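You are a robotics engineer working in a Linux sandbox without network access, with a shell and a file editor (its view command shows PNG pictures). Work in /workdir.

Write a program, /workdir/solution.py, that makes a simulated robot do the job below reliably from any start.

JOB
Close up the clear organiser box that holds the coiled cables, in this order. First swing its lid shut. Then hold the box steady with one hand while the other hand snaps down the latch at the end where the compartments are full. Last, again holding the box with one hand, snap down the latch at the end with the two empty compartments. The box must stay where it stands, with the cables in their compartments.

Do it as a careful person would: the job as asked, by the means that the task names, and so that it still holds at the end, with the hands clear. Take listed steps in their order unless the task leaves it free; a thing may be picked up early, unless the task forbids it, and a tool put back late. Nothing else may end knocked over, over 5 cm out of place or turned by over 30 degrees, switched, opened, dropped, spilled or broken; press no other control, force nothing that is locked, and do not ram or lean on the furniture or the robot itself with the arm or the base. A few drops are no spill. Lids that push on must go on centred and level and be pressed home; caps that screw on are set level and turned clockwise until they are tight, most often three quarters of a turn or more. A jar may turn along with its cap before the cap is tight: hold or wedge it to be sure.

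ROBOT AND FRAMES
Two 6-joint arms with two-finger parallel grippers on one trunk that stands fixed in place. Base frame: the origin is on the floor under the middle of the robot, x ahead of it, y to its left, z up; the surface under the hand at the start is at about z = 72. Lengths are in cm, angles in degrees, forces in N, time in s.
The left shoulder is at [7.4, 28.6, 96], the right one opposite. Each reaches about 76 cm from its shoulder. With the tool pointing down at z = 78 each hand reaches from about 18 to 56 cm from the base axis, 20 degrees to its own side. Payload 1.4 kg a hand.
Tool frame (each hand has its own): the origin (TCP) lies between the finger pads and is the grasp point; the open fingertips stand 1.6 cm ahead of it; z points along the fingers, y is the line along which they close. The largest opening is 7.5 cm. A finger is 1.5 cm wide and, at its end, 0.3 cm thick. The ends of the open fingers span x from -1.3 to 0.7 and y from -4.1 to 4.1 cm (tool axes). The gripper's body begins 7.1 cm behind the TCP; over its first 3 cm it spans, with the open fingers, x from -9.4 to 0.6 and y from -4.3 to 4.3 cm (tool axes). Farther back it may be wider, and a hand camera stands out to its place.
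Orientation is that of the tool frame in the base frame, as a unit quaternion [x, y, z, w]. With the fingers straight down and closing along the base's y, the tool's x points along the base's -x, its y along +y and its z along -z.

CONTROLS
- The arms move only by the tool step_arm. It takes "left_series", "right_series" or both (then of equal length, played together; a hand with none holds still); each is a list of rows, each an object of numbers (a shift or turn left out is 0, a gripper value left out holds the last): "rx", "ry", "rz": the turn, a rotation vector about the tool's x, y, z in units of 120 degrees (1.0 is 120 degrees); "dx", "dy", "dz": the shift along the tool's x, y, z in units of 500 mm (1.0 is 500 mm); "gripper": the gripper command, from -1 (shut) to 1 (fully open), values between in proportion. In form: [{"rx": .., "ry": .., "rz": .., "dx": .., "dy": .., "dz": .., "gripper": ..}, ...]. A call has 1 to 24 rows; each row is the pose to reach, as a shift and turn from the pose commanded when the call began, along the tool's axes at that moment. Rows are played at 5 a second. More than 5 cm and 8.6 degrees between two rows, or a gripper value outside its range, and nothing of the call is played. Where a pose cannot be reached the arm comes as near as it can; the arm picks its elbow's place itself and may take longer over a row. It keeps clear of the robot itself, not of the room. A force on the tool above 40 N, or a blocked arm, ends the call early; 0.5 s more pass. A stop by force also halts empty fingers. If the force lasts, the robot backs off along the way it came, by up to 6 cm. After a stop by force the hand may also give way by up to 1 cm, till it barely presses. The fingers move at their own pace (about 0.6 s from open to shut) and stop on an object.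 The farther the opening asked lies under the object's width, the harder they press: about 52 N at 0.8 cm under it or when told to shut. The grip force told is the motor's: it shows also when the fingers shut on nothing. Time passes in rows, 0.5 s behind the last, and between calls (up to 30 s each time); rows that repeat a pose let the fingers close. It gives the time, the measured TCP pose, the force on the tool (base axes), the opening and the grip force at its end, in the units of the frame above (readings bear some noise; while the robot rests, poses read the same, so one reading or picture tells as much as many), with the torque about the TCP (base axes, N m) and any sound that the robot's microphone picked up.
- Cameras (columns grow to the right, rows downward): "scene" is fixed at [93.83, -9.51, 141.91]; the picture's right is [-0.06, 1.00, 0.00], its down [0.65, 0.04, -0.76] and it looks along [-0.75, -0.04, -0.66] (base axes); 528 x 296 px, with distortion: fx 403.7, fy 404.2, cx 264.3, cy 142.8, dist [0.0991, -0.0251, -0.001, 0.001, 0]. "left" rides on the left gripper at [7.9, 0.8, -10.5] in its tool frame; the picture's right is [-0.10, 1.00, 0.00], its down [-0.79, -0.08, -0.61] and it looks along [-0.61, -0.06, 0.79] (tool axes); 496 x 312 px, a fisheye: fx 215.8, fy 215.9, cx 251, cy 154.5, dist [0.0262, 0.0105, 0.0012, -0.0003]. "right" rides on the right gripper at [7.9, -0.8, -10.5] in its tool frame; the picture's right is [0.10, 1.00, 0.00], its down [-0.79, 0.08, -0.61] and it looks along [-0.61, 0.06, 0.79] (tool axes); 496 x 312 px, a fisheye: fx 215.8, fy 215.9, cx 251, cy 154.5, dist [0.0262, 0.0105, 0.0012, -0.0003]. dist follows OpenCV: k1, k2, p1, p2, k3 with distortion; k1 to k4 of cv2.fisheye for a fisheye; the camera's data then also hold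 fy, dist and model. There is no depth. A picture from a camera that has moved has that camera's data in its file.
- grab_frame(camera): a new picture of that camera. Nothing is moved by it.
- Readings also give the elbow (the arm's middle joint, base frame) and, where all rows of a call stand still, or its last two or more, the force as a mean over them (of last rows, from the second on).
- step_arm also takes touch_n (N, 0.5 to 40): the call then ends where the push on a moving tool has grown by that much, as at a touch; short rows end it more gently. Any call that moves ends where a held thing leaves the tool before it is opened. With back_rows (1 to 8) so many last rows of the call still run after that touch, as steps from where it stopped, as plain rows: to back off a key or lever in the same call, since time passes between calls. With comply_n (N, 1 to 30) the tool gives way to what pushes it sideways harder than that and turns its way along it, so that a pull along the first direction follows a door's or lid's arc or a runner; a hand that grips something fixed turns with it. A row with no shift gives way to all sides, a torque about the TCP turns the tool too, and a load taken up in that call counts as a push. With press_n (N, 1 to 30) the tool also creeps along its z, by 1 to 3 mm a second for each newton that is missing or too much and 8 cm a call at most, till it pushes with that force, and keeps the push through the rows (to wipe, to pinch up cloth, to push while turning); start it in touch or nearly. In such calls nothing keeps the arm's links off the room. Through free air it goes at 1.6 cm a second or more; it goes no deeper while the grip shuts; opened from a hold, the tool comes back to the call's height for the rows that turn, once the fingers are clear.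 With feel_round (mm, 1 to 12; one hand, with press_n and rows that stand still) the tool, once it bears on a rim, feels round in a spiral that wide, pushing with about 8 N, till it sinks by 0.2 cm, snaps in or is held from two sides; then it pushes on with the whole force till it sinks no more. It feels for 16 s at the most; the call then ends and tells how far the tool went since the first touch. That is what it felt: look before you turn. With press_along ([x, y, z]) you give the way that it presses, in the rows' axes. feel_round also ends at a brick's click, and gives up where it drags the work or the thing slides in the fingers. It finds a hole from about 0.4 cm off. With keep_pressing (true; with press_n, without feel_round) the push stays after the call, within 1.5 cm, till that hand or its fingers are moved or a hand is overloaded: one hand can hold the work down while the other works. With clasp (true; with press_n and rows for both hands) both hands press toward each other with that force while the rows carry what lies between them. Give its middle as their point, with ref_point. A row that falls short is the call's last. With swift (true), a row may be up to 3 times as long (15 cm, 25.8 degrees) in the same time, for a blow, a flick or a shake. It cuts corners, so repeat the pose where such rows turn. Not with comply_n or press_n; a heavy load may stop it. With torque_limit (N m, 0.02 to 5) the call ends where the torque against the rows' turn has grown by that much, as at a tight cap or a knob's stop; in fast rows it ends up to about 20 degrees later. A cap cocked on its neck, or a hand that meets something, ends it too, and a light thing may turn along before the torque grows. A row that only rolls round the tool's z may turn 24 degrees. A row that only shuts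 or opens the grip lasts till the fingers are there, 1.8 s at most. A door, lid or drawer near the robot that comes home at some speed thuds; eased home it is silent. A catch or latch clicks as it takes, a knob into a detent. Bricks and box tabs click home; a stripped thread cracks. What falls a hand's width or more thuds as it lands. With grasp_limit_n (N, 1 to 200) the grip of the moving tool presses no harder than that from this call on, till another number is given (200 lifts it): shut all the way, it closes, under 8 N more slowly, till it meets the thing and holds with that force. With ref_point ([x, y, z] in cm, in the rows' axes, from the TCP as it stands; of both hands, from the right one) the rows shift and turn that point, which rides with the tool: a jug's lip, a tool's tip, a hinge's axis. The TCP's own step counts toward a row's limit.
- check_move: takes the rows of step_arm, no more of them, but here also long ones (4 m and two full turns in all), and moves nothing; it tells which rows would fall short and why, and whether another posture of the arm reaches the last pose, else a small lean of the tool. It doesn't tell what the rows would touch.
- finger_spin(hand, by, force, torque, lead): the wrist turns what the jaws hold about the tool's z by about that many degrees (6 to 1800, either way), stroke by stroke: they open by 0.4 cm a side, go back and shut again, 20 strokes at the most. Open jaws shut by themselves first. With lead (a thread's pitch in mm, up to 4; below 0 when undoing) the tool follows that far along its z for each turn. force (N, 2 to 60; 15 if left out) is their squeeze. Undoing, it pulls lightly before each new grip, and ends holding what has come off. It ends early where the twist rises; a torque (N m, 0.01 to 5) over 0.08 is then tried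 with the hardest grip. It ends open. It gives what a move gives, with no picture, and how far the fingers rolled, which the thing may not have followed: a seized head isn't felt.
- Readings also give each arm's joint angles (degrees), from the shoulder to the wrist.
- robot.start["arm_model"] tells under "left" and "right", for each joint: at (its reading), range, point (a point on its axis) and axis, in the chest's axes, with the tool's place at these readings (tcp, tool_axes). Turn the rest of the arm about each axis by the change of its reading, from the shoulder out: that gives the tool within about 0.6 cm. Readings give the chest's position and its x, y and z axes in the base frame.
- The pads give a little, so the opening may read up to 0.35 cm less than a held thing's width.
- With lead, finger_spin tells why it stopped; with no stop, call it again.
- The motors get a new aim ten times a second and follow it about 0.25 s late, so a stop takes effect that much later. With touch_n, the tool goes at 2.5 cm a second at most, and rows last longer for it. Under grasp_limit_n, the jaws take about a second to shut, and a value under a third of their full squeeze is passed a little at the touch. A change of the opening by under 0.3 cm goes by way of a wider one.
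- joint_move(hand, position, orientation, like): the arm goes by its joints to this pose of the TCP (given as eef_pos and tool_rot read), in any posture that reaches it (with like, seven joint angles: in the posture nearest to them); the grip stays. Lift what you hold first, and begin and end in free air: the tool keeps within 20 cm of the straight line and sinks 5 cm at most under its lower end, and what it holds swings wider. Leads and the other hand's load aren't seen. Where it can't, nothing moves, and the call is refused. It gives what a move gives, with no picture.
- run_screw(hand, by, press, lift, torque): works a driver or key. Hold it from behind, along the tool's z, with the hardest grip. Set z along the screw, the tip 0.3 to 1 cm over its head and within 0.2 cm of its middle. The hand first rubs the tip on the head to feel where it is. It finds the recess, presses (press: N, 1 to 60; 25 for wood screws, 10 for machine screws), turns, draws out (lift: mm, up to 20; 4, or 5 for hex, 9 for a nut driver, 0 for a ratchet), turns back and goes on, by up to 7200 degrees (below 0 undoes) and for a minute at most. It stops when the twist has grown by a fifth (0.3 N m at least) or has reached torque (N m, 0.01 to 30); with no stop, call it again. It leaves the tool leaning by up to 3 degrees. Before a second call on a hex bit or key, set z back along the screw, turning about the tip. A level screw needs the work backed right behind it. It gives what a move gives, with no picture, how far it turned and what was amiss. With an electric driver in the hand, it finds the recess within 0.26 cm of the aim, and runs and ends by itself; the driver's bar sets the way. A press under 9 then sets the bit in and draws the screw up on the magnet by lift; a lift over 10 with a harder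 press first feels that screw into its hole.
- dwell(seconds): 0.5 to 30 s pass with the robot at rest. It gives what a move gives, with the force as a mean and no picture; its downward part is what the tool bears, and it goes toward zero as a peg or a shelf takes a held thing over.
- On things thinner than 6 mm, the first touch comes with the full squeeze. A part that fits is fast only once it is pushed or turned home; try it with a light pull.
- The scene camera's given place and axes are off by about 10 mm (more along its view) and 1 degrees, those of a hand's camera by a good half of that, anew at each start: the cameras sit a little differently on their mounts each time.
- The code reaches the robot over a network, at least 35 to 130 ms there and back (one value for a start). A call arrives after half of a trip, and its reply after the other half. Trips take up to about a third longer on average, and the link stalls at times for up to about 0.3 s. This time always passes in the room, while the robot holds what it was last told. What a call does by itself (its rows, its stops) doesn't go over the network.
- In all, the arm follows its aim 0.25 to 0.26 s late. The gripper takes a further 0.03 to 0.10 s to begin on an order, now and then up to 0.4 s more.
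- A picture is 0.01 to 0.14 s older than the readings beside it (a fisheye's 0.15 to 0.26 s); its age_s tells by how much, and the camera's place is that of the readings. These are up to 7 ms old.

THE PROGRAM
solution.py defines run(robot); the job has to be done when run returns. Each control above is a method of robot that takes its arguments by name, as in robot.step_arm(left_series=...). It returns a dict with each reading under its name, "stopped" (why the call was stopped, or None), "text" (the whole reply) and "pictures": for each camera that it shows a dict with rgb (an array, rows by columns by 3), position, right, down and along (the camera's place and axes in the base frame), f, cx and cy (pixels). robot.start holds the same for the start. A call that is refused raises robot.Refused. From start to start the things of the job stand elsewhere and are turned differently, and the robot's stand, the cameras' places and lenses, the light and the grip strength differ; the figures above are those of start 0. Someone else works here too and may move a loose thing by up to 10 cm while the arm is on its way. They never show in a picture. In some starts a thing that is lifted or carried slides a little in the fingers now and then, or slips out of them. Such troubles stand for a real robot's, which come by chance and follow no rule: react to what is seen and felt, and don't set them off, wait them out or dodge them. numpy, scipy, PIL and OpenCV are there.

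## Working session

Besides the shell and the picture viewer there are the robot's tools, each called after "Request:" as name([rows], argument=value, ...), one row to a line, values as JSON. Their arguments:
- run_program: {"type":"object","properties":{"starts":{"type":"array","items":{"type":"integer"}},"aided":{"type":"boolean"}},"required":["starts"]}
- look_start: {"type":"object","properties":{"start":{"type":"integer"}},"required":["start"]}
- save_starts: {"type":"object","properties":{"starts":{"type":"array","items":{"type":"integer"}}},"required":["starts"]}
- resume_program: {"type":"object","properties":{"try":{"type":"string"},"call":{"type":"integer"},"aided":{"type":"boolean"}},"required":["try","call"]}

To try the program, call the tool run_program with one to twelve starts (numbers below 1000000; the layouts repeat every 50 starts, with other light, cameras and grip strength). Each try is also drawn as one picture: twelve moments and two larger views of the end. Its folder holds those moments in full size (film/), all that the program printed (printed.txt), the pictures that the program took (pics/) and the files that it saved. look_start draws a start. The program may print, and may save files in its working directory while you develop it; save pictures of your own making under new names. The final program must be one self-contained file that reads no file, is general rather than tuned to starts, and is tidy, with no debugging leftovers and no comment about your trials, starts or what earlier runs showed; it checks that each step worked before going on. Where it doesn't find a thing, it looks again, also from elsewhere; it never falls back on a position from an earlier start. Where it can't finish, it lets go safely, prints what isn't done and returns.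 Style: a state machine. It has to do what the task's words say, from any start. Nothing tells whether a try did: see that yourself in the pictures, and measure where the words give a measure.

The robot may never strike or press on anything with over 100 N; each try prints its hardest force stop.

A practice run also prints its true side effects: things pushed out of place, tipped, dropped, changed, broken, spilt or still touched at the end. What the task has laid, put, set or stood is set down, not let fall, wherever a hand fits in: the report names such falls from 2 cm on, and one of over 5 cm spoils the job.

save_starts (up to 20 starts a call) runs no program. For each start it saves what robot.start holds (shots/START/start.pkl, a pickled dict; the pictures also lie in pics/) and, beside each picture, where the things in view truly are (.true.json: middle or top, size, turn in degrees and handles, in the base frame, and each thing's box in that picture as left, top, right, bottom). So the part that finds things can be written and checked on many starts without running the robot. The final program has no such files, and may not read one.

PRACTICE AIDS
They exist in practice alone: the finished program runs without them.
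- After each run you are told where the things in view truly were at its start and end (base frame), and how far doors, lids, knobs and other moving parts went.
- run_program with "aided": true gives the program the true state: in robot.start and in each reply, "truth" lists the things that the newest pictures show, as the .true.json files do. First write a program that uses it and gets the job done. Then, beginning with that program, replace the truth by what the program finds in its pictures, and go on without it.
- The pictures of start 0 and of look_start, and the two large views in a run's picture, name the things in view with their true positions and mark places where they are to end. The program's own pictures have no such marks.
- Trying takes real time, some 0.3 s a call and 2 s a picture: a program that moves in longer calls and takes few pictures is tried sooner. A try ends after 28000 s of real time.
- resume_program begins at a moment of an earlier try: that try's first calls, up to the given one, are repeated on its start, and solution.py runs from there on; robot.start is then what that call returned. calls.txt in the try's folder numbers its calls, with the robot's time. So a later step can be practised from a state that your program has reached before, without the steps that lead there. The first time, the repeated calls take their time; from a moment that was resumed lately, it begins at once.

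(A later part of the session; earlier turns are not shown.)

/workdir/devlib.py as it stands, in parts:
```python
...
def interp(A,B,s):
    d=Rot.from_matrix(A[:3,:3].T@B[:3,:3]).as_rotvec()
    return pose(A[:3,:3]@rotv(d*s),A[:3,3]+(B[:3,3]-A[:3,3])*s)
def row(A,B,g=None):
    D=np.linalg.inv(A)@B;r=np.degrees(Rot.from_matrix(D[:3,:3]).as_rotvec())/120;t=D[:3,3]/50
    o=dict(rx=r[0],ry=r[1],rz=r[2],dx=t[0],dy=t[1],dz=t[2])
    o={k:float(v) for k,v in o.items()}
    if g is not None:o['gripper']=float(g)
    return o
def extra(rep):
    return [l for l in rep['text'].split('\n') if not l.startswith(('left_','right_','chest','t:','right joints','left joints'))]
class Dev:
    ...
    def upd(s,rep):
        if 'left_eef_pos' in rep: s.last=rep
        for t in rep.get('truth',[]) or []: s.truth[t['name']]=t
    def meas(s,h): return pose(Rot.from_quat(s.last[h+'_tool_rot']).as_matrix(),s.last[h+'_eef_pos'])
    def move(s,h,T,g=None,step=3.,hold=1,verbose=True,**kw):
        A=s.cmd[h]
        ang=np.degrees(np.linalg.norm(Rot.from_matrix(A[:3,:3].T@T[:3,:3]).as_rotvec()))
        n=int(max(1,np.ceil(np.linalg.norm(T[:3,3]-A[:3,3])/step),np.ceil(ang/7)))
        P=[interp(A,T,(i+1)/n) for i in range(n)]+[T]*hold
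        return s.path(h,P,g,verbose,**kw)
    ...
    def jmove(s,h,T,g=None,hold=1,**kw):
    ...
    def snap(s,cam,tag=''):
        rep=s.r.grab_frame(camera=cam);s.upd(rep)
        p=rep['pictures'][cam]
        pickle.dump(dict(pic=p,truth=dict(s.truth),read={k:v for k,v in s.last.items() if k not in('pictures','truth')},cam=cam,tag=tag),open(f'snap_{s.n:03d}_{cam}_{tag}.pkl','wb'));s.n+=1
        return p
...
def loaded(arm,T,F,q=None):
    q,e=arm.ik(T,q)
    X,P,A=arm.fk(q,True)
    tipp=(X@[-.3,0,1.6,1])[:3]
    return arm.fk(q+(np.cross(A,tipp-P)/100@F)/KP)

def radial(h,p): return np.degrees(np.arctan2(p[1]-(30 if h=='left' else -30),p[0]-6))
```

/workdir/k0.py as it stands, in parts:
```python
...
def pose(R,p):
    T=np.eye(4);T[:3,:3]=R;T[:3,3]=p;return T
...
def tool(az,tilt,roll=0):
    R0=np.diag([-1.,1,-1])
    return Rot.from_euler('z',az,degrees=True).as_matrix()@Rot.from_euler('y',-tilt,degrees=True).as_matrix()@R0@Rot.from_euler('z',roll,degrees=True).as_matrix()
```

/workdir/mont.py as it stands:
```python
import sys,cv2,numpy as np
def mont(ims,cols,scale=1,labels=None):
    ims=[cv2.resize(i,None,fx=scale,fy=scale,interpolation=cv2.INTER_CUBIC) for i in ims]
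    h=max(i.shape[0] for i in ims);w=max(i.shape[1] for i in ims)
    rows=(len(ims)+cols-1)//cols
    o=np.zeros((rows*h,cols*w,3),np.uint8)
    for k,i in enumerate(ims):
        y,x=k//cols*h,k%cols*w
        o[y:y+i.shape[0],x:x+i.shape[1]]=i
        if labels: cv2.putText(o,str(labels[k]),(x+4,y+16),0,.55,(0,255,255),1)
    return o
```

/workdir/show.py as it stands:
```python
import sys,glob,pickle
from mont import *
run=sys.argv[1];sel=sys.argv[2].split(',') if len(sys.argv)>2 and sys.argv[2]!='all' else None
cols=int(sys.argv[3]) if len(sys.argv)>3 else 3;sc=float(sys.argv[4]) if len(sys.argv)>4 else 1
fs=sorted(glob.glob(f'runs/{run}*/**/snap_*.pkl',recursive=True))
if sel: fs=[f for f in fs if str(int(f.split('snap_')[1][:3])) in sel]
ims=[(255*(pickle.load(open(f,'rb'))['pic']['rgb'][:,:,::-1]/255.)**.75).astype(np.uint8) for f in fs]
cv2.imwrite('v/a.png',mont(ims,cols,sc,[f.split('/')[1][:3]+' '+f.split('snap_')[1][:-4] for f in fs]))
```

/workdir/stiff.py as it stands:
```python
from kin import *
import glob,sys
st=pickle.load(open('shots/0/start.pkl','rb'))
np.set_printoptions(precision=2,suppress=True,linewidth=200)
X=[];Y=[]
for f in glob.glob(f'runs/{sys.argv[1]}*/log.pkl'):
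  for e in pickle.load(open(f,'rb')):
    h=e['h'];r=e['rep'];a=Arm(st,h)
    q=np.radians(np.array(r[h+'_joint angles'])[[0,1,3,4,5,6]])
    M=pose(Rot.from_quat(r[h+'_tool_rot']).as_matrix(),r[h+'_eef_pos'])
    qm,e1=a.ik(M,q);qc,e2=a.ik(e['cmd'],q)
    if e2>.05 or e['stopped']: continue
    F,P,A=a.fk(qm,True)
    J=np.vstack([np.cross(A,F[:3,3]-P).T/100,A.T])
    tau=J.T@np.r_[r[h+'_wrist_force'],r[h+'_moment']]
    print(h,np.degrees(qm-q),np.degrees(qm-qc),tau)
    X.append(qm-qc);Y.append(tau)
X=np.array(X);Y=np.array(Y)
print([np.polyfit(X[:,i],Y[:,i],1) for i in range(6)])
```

```bash
cd /workdir; cat runs/008*/printed.txt | cut -c1-200 | head -48; python3 stiff.py 008 | grep -E '^left|array'
```

```text
move right t 1.8 cmd [ 32.   -22.    99.99] err [ 0.15  0.08 -0.08] rot [ 0.   0.1 -0.3] F [3.7, 1.5, 1.2] w 0.01 stop None []
UNREACH left 0.17608849528666606 [26. 67. 14. 64. 90. -0.]
move left t 5.1 cmd [59.55  3.47 94.27] err [-0.15 -0.08  1.44] rot [-0.7 -1.   0.1] F [-0.9, -0.5, 2.2] w 0.01 stop None []
move left t 6.4 cmd [59.64  3.42 86.31] err [ 0.02 -0.05  0.75] rot [-0.6 -1.   0.3] F [-13.3, 6.7, -2.5] w 0.01 stop None ['heard: thud']
move left t 9.8 cmd [53.84  4.98 86.31] err [-0.02  0.25 -0.66] rot [ 0.4  0.9 -0.1] F [5.7, -2.3, -0.6] w 0.01 stop None []
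    [-0.0] [50.8, 5.6, 73.3] -105.0 tips [array([ 3.89,  0.24, 12.32]), array([-10.65, -31.35,  26.31])] FL [5.7, -2.3, -0.6]
move left t 11.2 cmd [51.08  8.73 81.5 ] err [-0.   -0.25  0.3 ] rot [-0.2 -0.7  0. ] F [-4.7, 2.1, 0.1] w 0.01 stop None []
    [-0.0] [50.8, 5.6, 73.3] -105.0 tips [array([0.08, 2.76, 8.3 ]), array([-10.65, -31.35,  26.31])] FL [-4.7, 2.1, 0.1]
[[ 0.16417209 -0.84164635  0.51446958]
 [-0.96672799 -0.03355599  0.2535961 ]
 [-0.19617469 -0.53898554 -0.81915204]]
move right t 14.8 cmd [41.49  1.72 83.31] err [0.01 0.15 0.44] rot [ 0.4 -0.1 -0.2] F [-2.0, -2.6, 2.0] w 0.01 stop None []
    [-0.0] [50.8, 5.6, 73.3] -105.0 tips [array([0.09, 2.77, 8.3 ]), array([-7.33, -5.4 , 10.44])] FL [-5.0, 3.5, 0.7]
move left t 16.5 cmd [51.08  8.73 77.2 ] err [ 0.02 -0.32  0.63] rot [-0.2 -0.6  0.1] F [-1.2, 0.6, 1.7] w 0.01 stop None []
    [-0.0, 88.0, 88.0] [50.8, 5.6, 73.3] -105.0 tips [array([0.12, 2.7 , 4.33]), array([-7.31, -5.4 , 10.44])] FL [-1.2, 0.6, 1.7]
move left t 17.9 cmd [50.1   9.19 75.67] err [ 0.68 -0.61  1.43] rot [-0.9 -2.   0.1] F [-4.0, 1.2, 3.5] w 0.01 stop None []
    [-0.0, 88.0, 88.0] [50.8, 5.6, 73.3] -105.0 tips [array([-0.26,  2.78,  3.59]), array([-7.32, -5.41, 10.43])] FL [-4.0, 1.2, 3.5]
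move left t 19.2 cmd [49.07  9.68 74.19] err [ 1.68 -1.09  2.87] rot [-1.9 -4.   0.1] F [-1.2, -1.2, 8.4] w 0.01 stop None []
    [-0.0, 88.0, 88.0] [50.8, 5.6, 73.3] -105.0 tips [array([-0.3 ,  2.78,  3.55]), array([-7.32, -5.42, 10.43])] FL [-1.2, -1.2, 8.4]
move left t 20.6 cmd [48.   10.19 72.77] err [ 2.69 -1.6   4.19] rot [-3.1 -6.1  0. ] F [-6.1, 2.8, 13.5] w 0.01 stop None []
    [-0.0, 88.0, 88.0] [50.8, 5.6, 73.3] -105.0 tips [array([-0.36,  2.76,  3.45]), array([-7.33, -5.42, 10.42])] FL [-6.1, 2.8, 13.5]
move left t 22.0 cmd [46.89 10.71 71.4 ] err [ 3.75 -2.13  5.51] rot [-4.3 -8.2  0. ] F [-3.5, 1.5, 17.2] w 0.01 stop None []
    [-0.0, 88.0, 88.0] [50.8, 5.6, 73.3] -105.0 tips [array([-0.41,  2.73,  3.4 ]), array([-7.33, -5.42, 10.41])] FL [-3.5, 1.5, 17.2]
move left t 23.4 cmd [45.73 11.25 70.09] err [ 4.9  -2.62  6.75] rot [ -5.4 -10.4   0. ] F [0.2, 0.2, 21.5] w 0.01 stop None []
    [-0.0, 88.0, 88.0] [50.8, 5.6, 73.3] -105.0 tips [array([-0.43,  2.78,  3.33]), array([-7.33, -5.42, 10.4 ])] FL [0.2, 0.2, 21.5]
move left t 24.7 cmd [44.24 11.96 68.54] err [ 6.33 -3.3   8.2 ] rot [ -6.9 -12.6   0.2] F [-3.0, 0.7, 25.9] w 0.01 stop None []
    [-0.0, 88.0, 88.0] [50.8, 5.6, 73.3] -105.0 tips [array([-0.51,  2.78,  3.23]), array([-7.34, -5.42, 10.4 ])] FL [-3.0, 0.7, 25.9]
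move left t 26.1 cmd [42.69 12.69 67.08] err [ 7.5  -3.85  9.02] rot [ -8.2 -14.6   0.1] F [-1.8, 0.4, 30.2] w 0.01 stop None []
    [-0.0, 88.0, 88.0] [50.9, 5.6, 73.3] -105.0 tips [array([-0.94,  2.85,  2.58]), array([-7.34, -5.42, 10.39])] FL [-1.8, 0.4, 30.2]
move right t 27.9 cmd [41.2   1.83 77.31] err [0.13 0.19 0.54] rot [ 0.3 -0.2 -0.1] F [-0.4, -0.5, 2.3] w 0.01 stop None []
    [-0.0, 88.0, 88.0] [50.9, 5.6, 73.3] -105.0 tips [array([-1.02,  2.82,  2.58]), array([-7.62, -5.32,  4.54])] FL [-1.7, -0.2, 29.2]
move right t 29.1 cmd [41.2   1.83 76.31] err [0.16 0.22 0.49] rot [ 0.2 -0.1 -0.1] F [0.4, -0.9, 1.3] w 0.01 stop None []
    [-0.0, 88.0, 80.5] [50.9, 5.6, 73.3] -105.0 tips [array([-1.  ,  2.82,  2.58]), array([-7.6 , -5.29,  3.49])] FL [-1.0, 0.6, 30.3]
move right t 30.2 cmd [41.2   1.83 75.31] err [0.24 0.28 0.59] rot [ 0.5 -0.4 -0.1] F [-0.3, -0.6, 2.6] w 0.01 stop None []
    [-0.0, 88.0, 40.6] [50.9, 5.6, 73.3] -105.0 tips [array([-0.99,  2.82,  2.58]), array([-7.54, -5.2 ,  2.6 ])] FL [-2.4, 0.3, 30.1]
move right t 31.4 cmd [41.4   1.77 75.31] err [0.15 0.22 0.6 ] rot [ 0.3 -0.3 -0.2] F [-0.6, 0.5, 2.3] w 0.01 stop None []
    [-0.0, 88.0, 40.6] [50.9, 5.6, 73.3] -105.0 tips [array([-0.98,  2.82,  2.58]), array([-7.4 , -5.3 ,  2.61])] FL [-2.1, -0.6, 29.3]
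move right t 32.6 cmd [41.59  1.72 75.31] err [0.   0.2  0.52] rot [ 0.2 -0.4 -0.2] F [-1.4, -1.5, 2.4] w 0.01 stop None []
    [-0.0, 88.0, 40.2] [50.9, 5.6, 73.3] -105.0 tips [array([-0.96,  2.83,  2.57]), array([-7.34, -5.36,  2.53])] FL [-2.3, 0.0, 29.1]
move right t 33.7 cmd [41.78  1.67 75.31] err [-0.12  0.17  0.46] rot [ 0.1 -0.5 -0.2] F [-3.1, -1.9, 2.3] w 0.01 stop None []
    [-0.0, 88.0, 35.4] [50.9, 5.5, 73.3] -105.0 tips [array([-0.95,  2.82,  2.57]), array([-7.25, -5.42,  2.47])] FL [-2.0, 0.1, 29.7]
move right t 34.9 cmd [41.98  1.62 75.31] err [-0.16  0.16  0.4 ] rot [ 0.1 -0.3 -0.1] F [-3.3, -1.8, 3.0] w 0.01 stop None []
    [-0.0, 88.0, 29.2] [51.0, 5.5, 73.3] -105.0 tips [array([-0.94,  2.82,  2.57]), array([-7.08, -5.43,  2.4 ])] FL [-2.0, 0.2, 29.8]
move right t 36.2 cmd [42.61  1.29 76.16] err [-0.45  0.36 -0.26] rot [0.5 0.9 0.7] F [-1.8, -1.1, 1.6] w 0.01 stop None ['heard: click']
    [-0.0, 88.0, 16.0] [51.0, 5.5, 73.3] -105.0 tips [array([-0.93,  2.82,  2.57]), array([-6.7 , -5.47,  2.6 ])] FL [-1.7, -0.5, 30.0]
move right t 37.4 cmd [43.38  0.78 76.62] err [-1.16  0.84 -0.72] rot [1.  2.4 1.8] F [-3.3, 0.3, 0.0] w 0.01 stop None []
    [-0.0, 88.0, 15.9] [51.0, 5.5, 73.3] -105.0 tips [array([-0.91,  2.81,  2.57]), array([-6.64, -5.49,  2.6 ])] FL [-2.0, 0.2, 28.9]
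move right t 38.6 cmd [44.13  0.25 77.09] err [-1.83  1.28 -1.17] rot [1.5 3.8 2.8] F [-3.9, -0.4, -1.2] w 0.01 stop None []
left [ 0.    0.5  -0.91  0.4  -0.11 -0.05] [ 0.09 -2.42  1.91 -0.68 -0.05  0.31] [ 0.49 -1.2  -0.61 -0.04 -0.12  0.05]
left [-0.05 -0.1   0.07 -0.05 -0.06  0.09] [ 0.04 -1.66  1.91 -1.44  0.09  0.35] [-0.06  2.66  4.26  3.42  0.02 -0.01]
left [ 0.03  0.03 -0.08 -0.01 -0.   -0.02] [-0.28  0.94 -0.49  0.57 -0.24 -0.3 ] [-0.27 -0.24 -1.53 -1.23  0.08 -0.06]
left [-0.02  0.02 -0.1   0.04  0.07 -0.02] [ 0.33 -0.66  0.62 -0.7   0.28  0.29] [ 0.05  0.61  1.54  1.16 -0.01  0.01]
left [ 0.03  0.    0.05 -0.08  0.08  0.04] [ 0.38 -0.83  0.13  0.07  0.29  0.45] [-0.   -0.55  0.02  0.27 -0.02 -0.  ]
left [-0.02  0.06 -0.05  0.   -0.04 -0.05] [ 0.33 -1.47 -0.44 -0.24  0.17  0.36] [ 0.32 -0.89  0.5   0.85 -0.07  0.02]
left [-0.03  0.02  0.    0.01  0.01 -0.05] [ 0.32 -2.7  -1.49 -0.21  0.11  0.36] [ 0.72 -3.86 -2.   -0.15 -0.26  0.14]
left [ 0.01 -0.04  0.07 -0.04  0.04 -0.07] [ 0.26 -4.05 -2.13 -0.63 -0.15  0.35] [ 0.02 -5.21 -1.3   1.03 -0.04  0.04]
left [-0.   -0.    0.01 -0.03  0.   -0.06] [ 0.25 -5.4  -2.9  -0.89 -0.29  0.36] [ 0.1  -7.4  -3.18  0.31 -0.11  0.01]
left [ 0.01 -0.02  0.02 -0.05 -0.04 -0.02] [ 0.16 -6.82 -3.45 -1.42 -0.44  0.3 ] [ -0.18 -10.22  -5.72  -0.83   0.03   0.05]
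left [-0.01  0.09 -0.27  0.24  0.03  0.05] [ 0.04 -8.26 -4.84 -1.28 -0.77  0.37] [  0.3  -11.72  -5.78  -0.23  -0.22   0.09]
left [-0.05  0.01  0.03 -0.03 -0.03 -0.11] [-0.1  -9.58 -5.14 -2.   -1.23  0.21] [  0.18 -13.96  -7.27  -0.69  -0.25   0.09]
left [ 0.02  0.01 -0.05  0.05  0.08  0.06] [-0.18  1.3   0.21 -0.09 -0.3   0.32] [-0.02  0.26 -0.21 -0.35 -0.05  0.04]
[array([67.7 , -0.05]), array([78.26,  0.11]), array([74.43,  0.12]), array([-1.94,  0.21]), array([ 9.49, -0.01]), array([13.51, -0.03])]
```

```bash
cd /workdir; cat >> devlib.py <<'E'
def both(d,P,n=4,hold=2):
    rows={}
    for h,T in P.items():
        A=d.cmd[h];rows[h+'_series']=[row(A,interp(A,T,min(1,(i+1)/n))) for i in range(n+hold)]
    rep=d.r.step_arm(**rows);d.upd(rep)
    for h,T in P.items(): d.cmd[h]=T
    print('both',rep['t'],rep['left_wrist_force'],rep['right_wrist_force'],extra(rep))
    if rep['stopped'] or 'out of reach' in rep['text']:
        for h in P: d.cmd[h]=d.meas(h)
E
cat > ex6.py <<'E'
def run(robot):
    d=Dev(robot)
    arms=d.arms
    b=d.truth['clear organiser box'];l=d.truth['organiser box lid']
    c=np.array(b['centre']);c[2]=72
    az=b['yaw']+90
    Rb=Rot.from_euler('z',az,degrees=True).as_matrix()
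    def W(x,y,z): return c+Rb@np.array([x,y,z])
    def tip(R,p): return pose(R,p-R@np.array([0,0,1.6]))
    def st(): 
        T=d.truth
        print('   ',[T[n].get('now') for n in T if 'organiser' in n and 'now' in T[n]],T['clear organiser box']['centre'],T['clear organiser box']['yaw'],'tips',[np.round(Rb.T@((d.meas(h)@[0,0,1.6,1])[:3]-c),2) for h in('left','right')])
    d.jmove('right',pose(tool(0,10),[32,-22,100]),g=-1)
    h='left'
    R=tool(radial(h,W(8,0,0)),40)
    d.jmove(h,tip(R,W(11,0,22)),g=-1)
    d.move(h,tip(R,W(11,0,13.)))
    d.move(h,tip(R,W(4,0,13.)),step=.7,hold=5);st()
    R=tool(radial(h,W(-7,5.5,0)),45,60)
    print(R)
    d.jmove(h,tip(R,W(-7.7,5.55,10)));st()
    RL=tool(radial('right',W(4,2,0)),32)
    d.jmove('right',tip(RL,W(4,2,10)),g=-1);st()
    d.snap('left','hov');d.snap('right','hov')
    T=tip(RL,W(4,2,3.7))
    for f in[0,6,12,17]:
        d.move('right',loaded(arms['right'],T,np.array([0,0,-f])),hold=3);st()
    d.snap(h,'a');d.snap('right','a');d.snap('scene','a')
    c=np.array(d.truth['clear organiser box']['centre']);c[2]=72
    for u,z in [(-7.7,4),(-7.7,3),(-7.7,1.6),(-7.3,1.6),(-7.0,1.6)]:
        d.move(h,tip(R,W(u,5.55,z)),hold=2);st()
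    d.snap(h,'p');d.snap('right','p')
    TL=tip(R,W(-6.9,5.55,1.9))
    for f in[1,2,3,4,6,8,10,12,14,16]:
        both(d,{'left':loaded(arms[h],TL,Rb@[f,0,0]),'right':loaded(arms['right'],T,Rb@[-max(0,f-2),0,-17])});st()
    d.snap(h,'p');d.snap('right','p')
    both(d,{'left':TL,'right':loaded(arms['right'],T,Rb@[0,0,-17])},n=8);st()
    d.move(h,tip(R,W(-9,5.55,2)));st();d.snap(h,'e')
    d.move(h,tip(R,W(-9,5.55,7)));st();d.snap(h,'e')
    d.move('right',T);d.move('right',tip(RL,W(4,2,8)),g=-1);st();d.snap('right','e')
    d.snap('scene','z')
E
cat k0.py devlib.py ex6.py > solution.py
```

```text
(no output)
```

Request:
run_program(starts=[4], aided=true)

```text
start 4: the program ran to its end; ended at 50 s after 43 calls; force stops 0; side effects: cable box lid is still touched; picture: runs/009_start4/film.png
truly, at the start (base frame, cm): organiser box lid middle [57.6, 3.8, 81.3], turned to 86.3 degrees (shut 0.0, open 200.0); clear organiser box middle [50.8, 5.6, 73.3], turned -105.0 degrees; coiled ivory cable small plug middle [45.4, 6.2, 73.5], turned 160.0 degrees; front left coiled white cable wide plug middle [48.2, 13.5, 73.4], turned 15.0 degrees; coiled ivory cable middle [47.9, 6.6, 72.7]; front left coiled white cable middle [49.8, 12.6, 72.7]; coiled ivory cable wide plug middle [49.5, 5.5, 73.4], turned -171.0 degrees; front left coiled white cable small plug middle [51.7, 14.2, 73.3], turned 16.0 degrees; back left coiled white cable small plug middle [54.5, 13.1, 73.3], turned 113.0 degrees; back middle coiled white cable wide plug middle [52.6, 4.6, 73.4], turned 27.0 degrees; back left coiled white cable wide plug middle [55.1, 9.6, 73.4], turned 106.0 degrees; back middle coiled white cable small plug middle [55.5, 6.4,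 73.5], turned 30.0 degrees; back left coiled white cable middle [56.0, 11.4, 72.7]; back middle coiled white cable middle [54.2, 4.5, 72.7]
truly, at the end (base frame, cm): organiser box lid middle [47.7, 5.2, 75.3], turned to -0.0 degrees (shut 0.0, open 200.0); clear organiser box middle [47.5, 5.2, 73.3], turned -105.0 degrees; left organiser box latch middle [42.5, 12.3, 74.4], turned to 16.0 degrees (shut 0.0, open 110.0); right organiser box latch middle [39.1, 1.7, 75.0], turned to 87.9 degrees (shut 0.0, open 110.0); back middle coiled white cable small plug middle [52.5, 5.9, 73.3], turned 21.0 degrees; back middle coiled white cable wide plug middle [49.3, 4.1, 73.4], turned 27.0 degrees; back middle coiled white cable middle [50.8, 3.9, 72.7]; back left coiled white cable wide plug middle [52.2, 9.4, 73.3], turned 117.0 degrees; coiled ivory cable wide plug middle [46.1, 5.3, 73.3], turned -166.0 degrees; back left coiled white cable middle [52.6, 11.0, 72.7]; coiled ivory cable middle [44.5, 6.1, 72.7]; back left coiled white cable small plug middle [51.4, 13.2, 73.4], turned 102.0 degrees; front left coiled white cable small plug middle [49.1, 13.5, 73.4], turned -8.0 degrees; front left coiled white cable wide plug middle [44.9, 12.9, 73.4], turned 17.0 degrees; front left coiled white cable middle [46.4, 12.1, 72.7]; coiled ivory cable small plug middle [42.1, 5.9, 73.5], turned 160.0 degrees
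truly, parts that move: organiser box lid turns from 0 (shut) to 200 (open) degrees: 86.3 at the start, -0 to 86.3 on the way, -0 at the end; right bench drawer slides from 0 (shut) to 360 (open) mm: 0 at the start, 0 to 0 on the way, 0 at the end; left bench drawer slides from 0 (shut) to 360 (open) mm: 0 at the start, 0 to 0 on the way, 0 at the end; left organiser box latch turns from 0 (shut) to 110 (open) degrees: 88 at the start, 15.9 to 88 on the way, 16 at the end; right organiser box latch turns from 0 (shut) to 110 (open) degrees: 88 at the start, 87.9 to 88 on the way, 87.9 at the end
 the arm can: row 4 (row 4: the arm would meet the other arm; short by 1.4 cm and 2.0 degrees)', 'right hand out of reach, approached as far as the arm can: row 4 (row 4: the arm would meet the other arm; short by 3.5 cm and 5.0 degrees)', 'stops so far: 1']
    [-0.0, 16.0, 88.0] [51.5, 6.1, 73.3] -105.0 tips [array([-5.75,  5.69,  2.71]), array([3.36, 2.77, 3.67])]
both 43.4 [-1.2, -0.5, 0.5] [3.0, 2.5, -0.3] ['left hand out of reach, approached as far as the arm can: row 1 (row 1: the arm would meet the other arm; short by 1.5 cm and 2.0 degrees)', 'right hand out of reach, approached as far as the arm can: row 1 (row 1: the arm would meet the other arm; short by 3.9 cm and 6.0 degrees)', 'stops so far: 2', 'stopped in row 2 (right hand): the arm was blocked (hand on something outside); the commanded pose is now the measured one']
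    [-0.0, 16.0, 88.0] [51.7, 6.1, 73.3] -105.0 tips [array([-6.15,  5.72,  2.35]), array([3.97, 3.13, 4.1 ])]
both 44.3 [-2.1, -0.3, -3.9] [9.3, 2.3, 6.7] ['left hand out of reach, approached as far as the arm can: row 2 (row 2: the arm would meet the other arm; short by 0.3 cm and 1.0 degrees)', 'stops so far: 2']
    [-0.0, 16.0, 87.9] [51.6, 6.2, 73.3] -105.0 tips [array([-5.64,  5.73,  2.8 ]), array([3.15, 3.22, 3.89])]
both 45.3 [-1.5, 0.2, -3.2] [7.2, 1.0, 7.4] ['right hand out of reach, approached as far as the arm can: row 1 (row 1: the arm would meet the other arm; short by 1.5 cm and 2.0 degrees)', 'stops so far: 2']
    [-0.0, 16.0, 87.9] [51.6, 6.2, 73.3] -105.0 tips [array([-5.65,  5.68,  2.88]), array([3.12, 3.18, 3.85])]
move left t 46.4 cmd [42.61 13.84 75.13] err [ 1.78 -0.63  1.61] rot [-1.6 -3.9  0.1] F [2.4, -0.4, -1.5] w 0.01 stop None ['stops so far: 2']
    [-0.0, 16.0, 87.9] [50.5, 7.1, 73.3] -104.0 tips [array([-7.03,  5.39,  3.69]), array([1.88, 3.77, 3.81])]
move left t 47.7 cmd [42.61 13.84 80.13] err [ 1.56 -0.44  1.51] rot [-1.7 -4.2  0.1] F [1.3, -1.3, -2.6] w 0.01 stop None ['stops so far: 2']
    [-0.0, 16.0, 87.9] [50.5, 7.1, 73.3] -104.0 tips [array([-7.29,  5.52,  8.6 ]), array([1.86, 3.79, 3.81])]
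move right t 48.7 cmd [54.5   5.99 77.06] err [-1.68  2.04  0.04] rot [2.7 2.6 2.8] F [-2.0, -3.5, 6.8] w 0.01 stop None ['stops so far: 2']
move right t 49.9 cmd [54.6   6.09 81.36] err [-3.98  0.27 -3.97] rot [-2.1  9.8  2.8] F [-3.7, -4.7, 1.8] w 0.01 stop None ['stops so far: 2']
    [-0.0, 16.0, 87.9] [47.5, 5.2, 73.3] -105.0 tips [array([-7.29,  5.52,  8.6 ]), array([-0.17,  1.14,  3.92])]
```

```bash
cd /workdir; cat runs/009*/printed.txt | cut -c1-200 | head -44; python3 show.py 009 all 4 1
```

```text
move right t 1.9 cmd [ 32.   -22.    99.99] err [ 0.12  0.05 -0.16] rot [ 0.1  0.5 -0.2] F [0.9, 0.2, -1.3] w 0.01 stop None []
move left t 4.9 cmd [60.5   3.22 95.22] err [-0.24  0.01 -0.  ] rot [-0.1 -0.1  0.1] F [1.9, -1.9, 1.0] w 0.01 stop None []
move left t 6.3 cmd [60.51  3.22 86.23] err [ 0.17 -0.12  1.29] rot [-0.6 -1.2  0.3] F [0.3, -0.4, 1.5] w 0.01 stop None []
move left t 10.1 cmd [53.75  5.03 86.23] err [-0.06  0.23 -0.72] rot [ 0.4  0.7 -0.1] F [5.4, -2.1, -0.8] w 0.01 stop None ['heard: thud']
    [-0.0] [50.8, 5.6, 73.3] -105.0 tips [array([ 3.87,  0.21, 12.27]), array([-10.66, -31.41,  26.25])]
[[ 0.0234283   0.76148881  0.64775451]
 [ 0.93512091  0.21244949 -0.2835738 ]
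 [-0.35355339  0.61237244 -0.70710678]]
move left t 12.5 cmd [43.76 13.41 83.13] err [-0.05  0.12 -0.48] rot [0.1 0.8 0.2] F [3.9, 0.1, -2.3] w 0.01 stop None []
    [-0.0] [50.8, 5.6, 73.3] -105.0 tips [array([-7.8 ,  5.66,  9.5 ]), array([-10.67, -31.41,  26.25])]
move right t 15.7 cmd [54.5   5.99 83.36] err [-0.31 -0.21  0.24] rot [-0.4  0.4 -0.5] F [-7.6, -5.2, -0.4] w 0.01 stop None []
    [-0.0] [50.8, 5.6, 73.3] -105.0 tips [array([-7.81,  5.64,  9.49]), array([ 3.75,  1.7 , 10.24])]
move right t 17.6 cmd [54.5   5.99 77.06] err [ 0.05 -0.05  0.92] rot [ 0.1 -0.6 -0.5] F [0.5, 0.7, 2.1] w 0.01 stop None []
    [-0.0, 88.0, 88.0] [50.8, 5.6, 73.3] -105.0 tips [array([-7.82,  5.64,  9.49]), array([4.08, 1.97, 4.63])]
move right t 19.2 cmd [52.86  4.78 73.53] err [1.46 1.06 3.7 ] rot [ 2.5 -3.9 -0.2] F [-2.9, -1.8, 7.7] w 0.01 stop None []
    [-0.0, 88.0, 88.0] [50.8, 5.6, 73.3] -105.0 tips [array([-7.83,  5.64,  9.49]), array([3.87, 1.8 , 3.87])]
move right t 20.8 cmd [51.04  3.43 70.19] err [3.26 2.36 6.89] rot [ 5.5 -7.7 -0.1] F [0.8, 1.1, 13.9] w 0.01 stop None []
    [-0.0, 88.0, 88.0] [50.9, 5.7, 73.3] -105.0 tips [array([-7.84,  5.64,  9.49]), array([3.86, 1.74, 3.72])]
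move right t 22.4 cmd [49.4   2.21 67.57] err [4.88 3.55 9.36] rot [  8.1 -10.8   0. ] F [-1.6, -0.4, 19.4] w 0.01 stop None []
    [-0.0, 88.0, 88.0] [50.9, 5.7, 73.3] -105.0 tips [array([-7.85,  5.63,  9.49]), array([3.84, 1.71, 3.57])]
move left t 24.2 cmd [43.86 13.51 77.13] err [ 0.07 -0.13  0.24] rot [-0.3  0.   0.2] F [0.2, -0.6, 2.5] w 0.01 stop None []
    [-0.0, 88.0, 88.0] [50.9, 5.7, 73.3] -105.0 tips [array([-7.6 ,  5.44,  4.24]), array([3.8 , 1.63, 3.56])]
move left t 25.4 cmd [43.86 13.51 76.13] err [-0.04 -0.01  0.05] rot [-0.1  0.3  0.2] F [-1.4, 0.3, 2.8] w 0.01 stop None []
    [-0.0, 88.0, 88.0] [51.0, 5.7, 73.3] -105.0 tips [array([-7.74,  5.53,  3.04]), array([3.81, 1.64, 3.57])]
move left t 26.6 cmd [43.86 13.51 74.73] err [-0.19  0.08  0.05] rot [0.2 0.6 0.2] F [-2.0, 0.6, 1.8] w 0.01 stop None []
    [-0.0, 61.6, 88.0] [51.0, 5.7, 73.3] -105.0 tips [array([-7.92,  5.58,  1.64]), array([3.82, 1.64, 3.54])]
move left t 27.7 cmd [44.25 13.4  74.73] err [-0.29  0.08  0.09] rot [0.1 0.3 0.2] F [-3.0, 0.6, 2.3] w 0.01 stop None []
    [-0.0, 55.3, 88.0] [51.0, 5.7, 73.3] -105.0 tips [array([-7.61,  5.55,  1.68]), array([3.83, 1.66, 3.54])]
move left t 28.9 cmd [44.54 13.33 74.73] err [-0.27  0.1   0.01] rot [0.1 0.3 0.3] F [-2.2, 1.5, 1.6] w 0.01 stop None []
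    [-0.0, 44.9, 88.0] [51.0, 5.7, 73.3] -105.0 tips [array([-7.29,  5.59,  1.6 ]), array([3.85, 1.67, 3.54])]
both 30.9 [-1.3, 0.2, -1.3] [-6.4, -3.5, 18.9] []
    [-0.0, 38.9, 88.0] [51.1, 5.8, 73.3] -105.0 tips [array([-6.98,  5.53,  1.75]), array([3.89, 1.68, 3.57])]
both 32.6 [-0.2, -0.1, -1.1] [-6.4, -4.0, 18.4] []
    [-0.0, 31.9, 88.0] [51.1, 5.8, 73.3] -105.0 tips [array([-6.55,  5.51,  2.01]), array([3.92, 1.71, 3.57])]
both 34.4 [-0.7, 0.0, -1.5] [-4.1, -3.4, 19.3] []
    [-0.0, 31.0, 88.0] [51.1, 5.8, 73.3] -105.0 tips [array([-6.39,  5.48,  2.19]), array([3.62, 1.98, 3.57])]
both 36.2 [-0.6, -0.7, -2.1] [-0.3, -2.3, 18.9] ['heard: click']
    [-0.0, 16.0, 88.0] [51.2, 5.8, 73.3] -105.0 tips [array([-6.18,  5.47,  2.37]), array([3.59, 2.07, 3.57])]
both 38.0 [-2.5, 0.9, -1.8] [0.0, -2.8, 19.3] []
    [-0.0, 16.0, 88.0] [51.2, 5.9, 73.3] -105.0 tips [array([-6.08,  5.51,  2.41]), array([3.52, 2.17, 3.56])]
both 39.8 [-1.3, 0.9, -2.0] [-2.6, -7.7, 18.9] []
    [-0.0, 15.9, 88.0] [51.2, 6.0, 73.3] -105.0 tips [array([-6.  ,  5.58,  2.45]), array([3.49, 2.29, 3.56])]
both 40.7 [0.3, -0.1, 0.6] [2.4, 1.3, 2.0] ['stops so far: 1', 'stopped in row 2 (left hand): the arm was blocked (hand on something outside); the commanded pose is now the measured one']
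    [-0.0, 16.0, 88.0] [51.5, 6.0, 73.3] -105.0 tips [array([-6.37,  5.56,  2.21]), array([3.96, 2.64, 4.04])]
```

View /workdir/v/a.png

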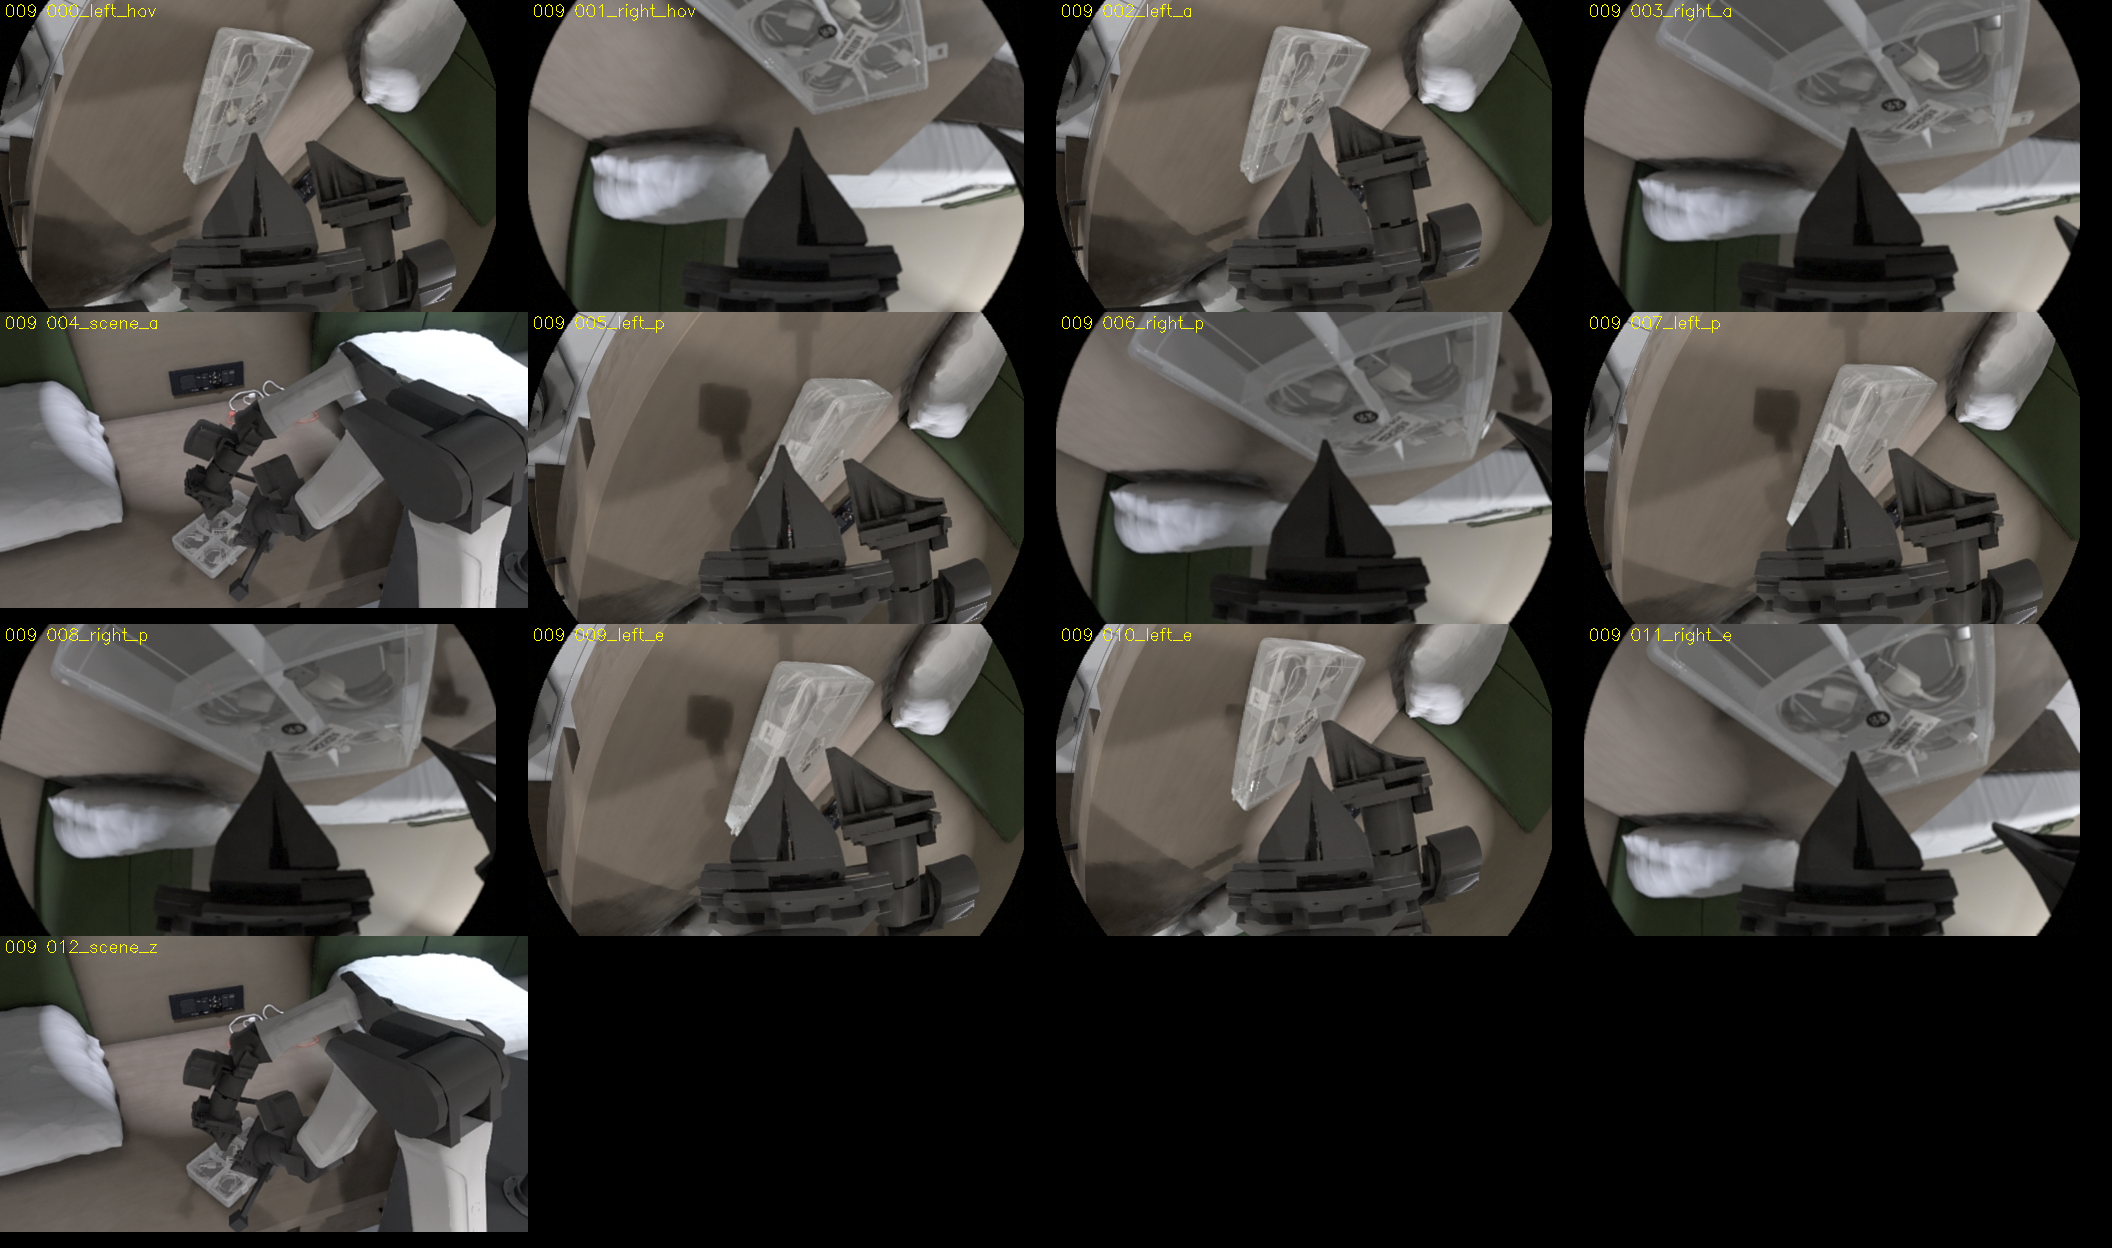

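```bash
cd /workdir; python3 - <<'E'
import pickle,cv2,glob,numpy as np
from mont import *
ps=[pickle.load(open(glob.glob(f)[0],'rb'))['pic'] for f in ['runs/003*/snap_000*','runs/005*/snap_000*','runs/009*/snap_000*']]+[pickle.load(open(f'shots/{s}/start.pkl','rb'))['pictures'][c] for s,c in[(2,'scene'),(20,'scene')]]
ims=[]
for p in ps:
    L=np.log(p['rgb'].astype(np.float32)+6)
    ch=cv2.GaussianBlur(L[...,0]-.5*L[...,1]-.5*L[...,2],(0,0),.8)
    n=lambda a,lo,hi:cv2.cvtColor(np.clip((a-lo)/(hi-lo)*255,0,255).astype(np.uint8),8)
    ims+=[p['rgb'][:,:,::-1].copy(),n(L[...,1],3.2,5.4),n(-ch,-.3,.15),n(L[...,1]-2*ch,2.8,5.4)]
cv2.imwrite('v/a.png',mont(ims,4))
E
```

```text
(no output)
```

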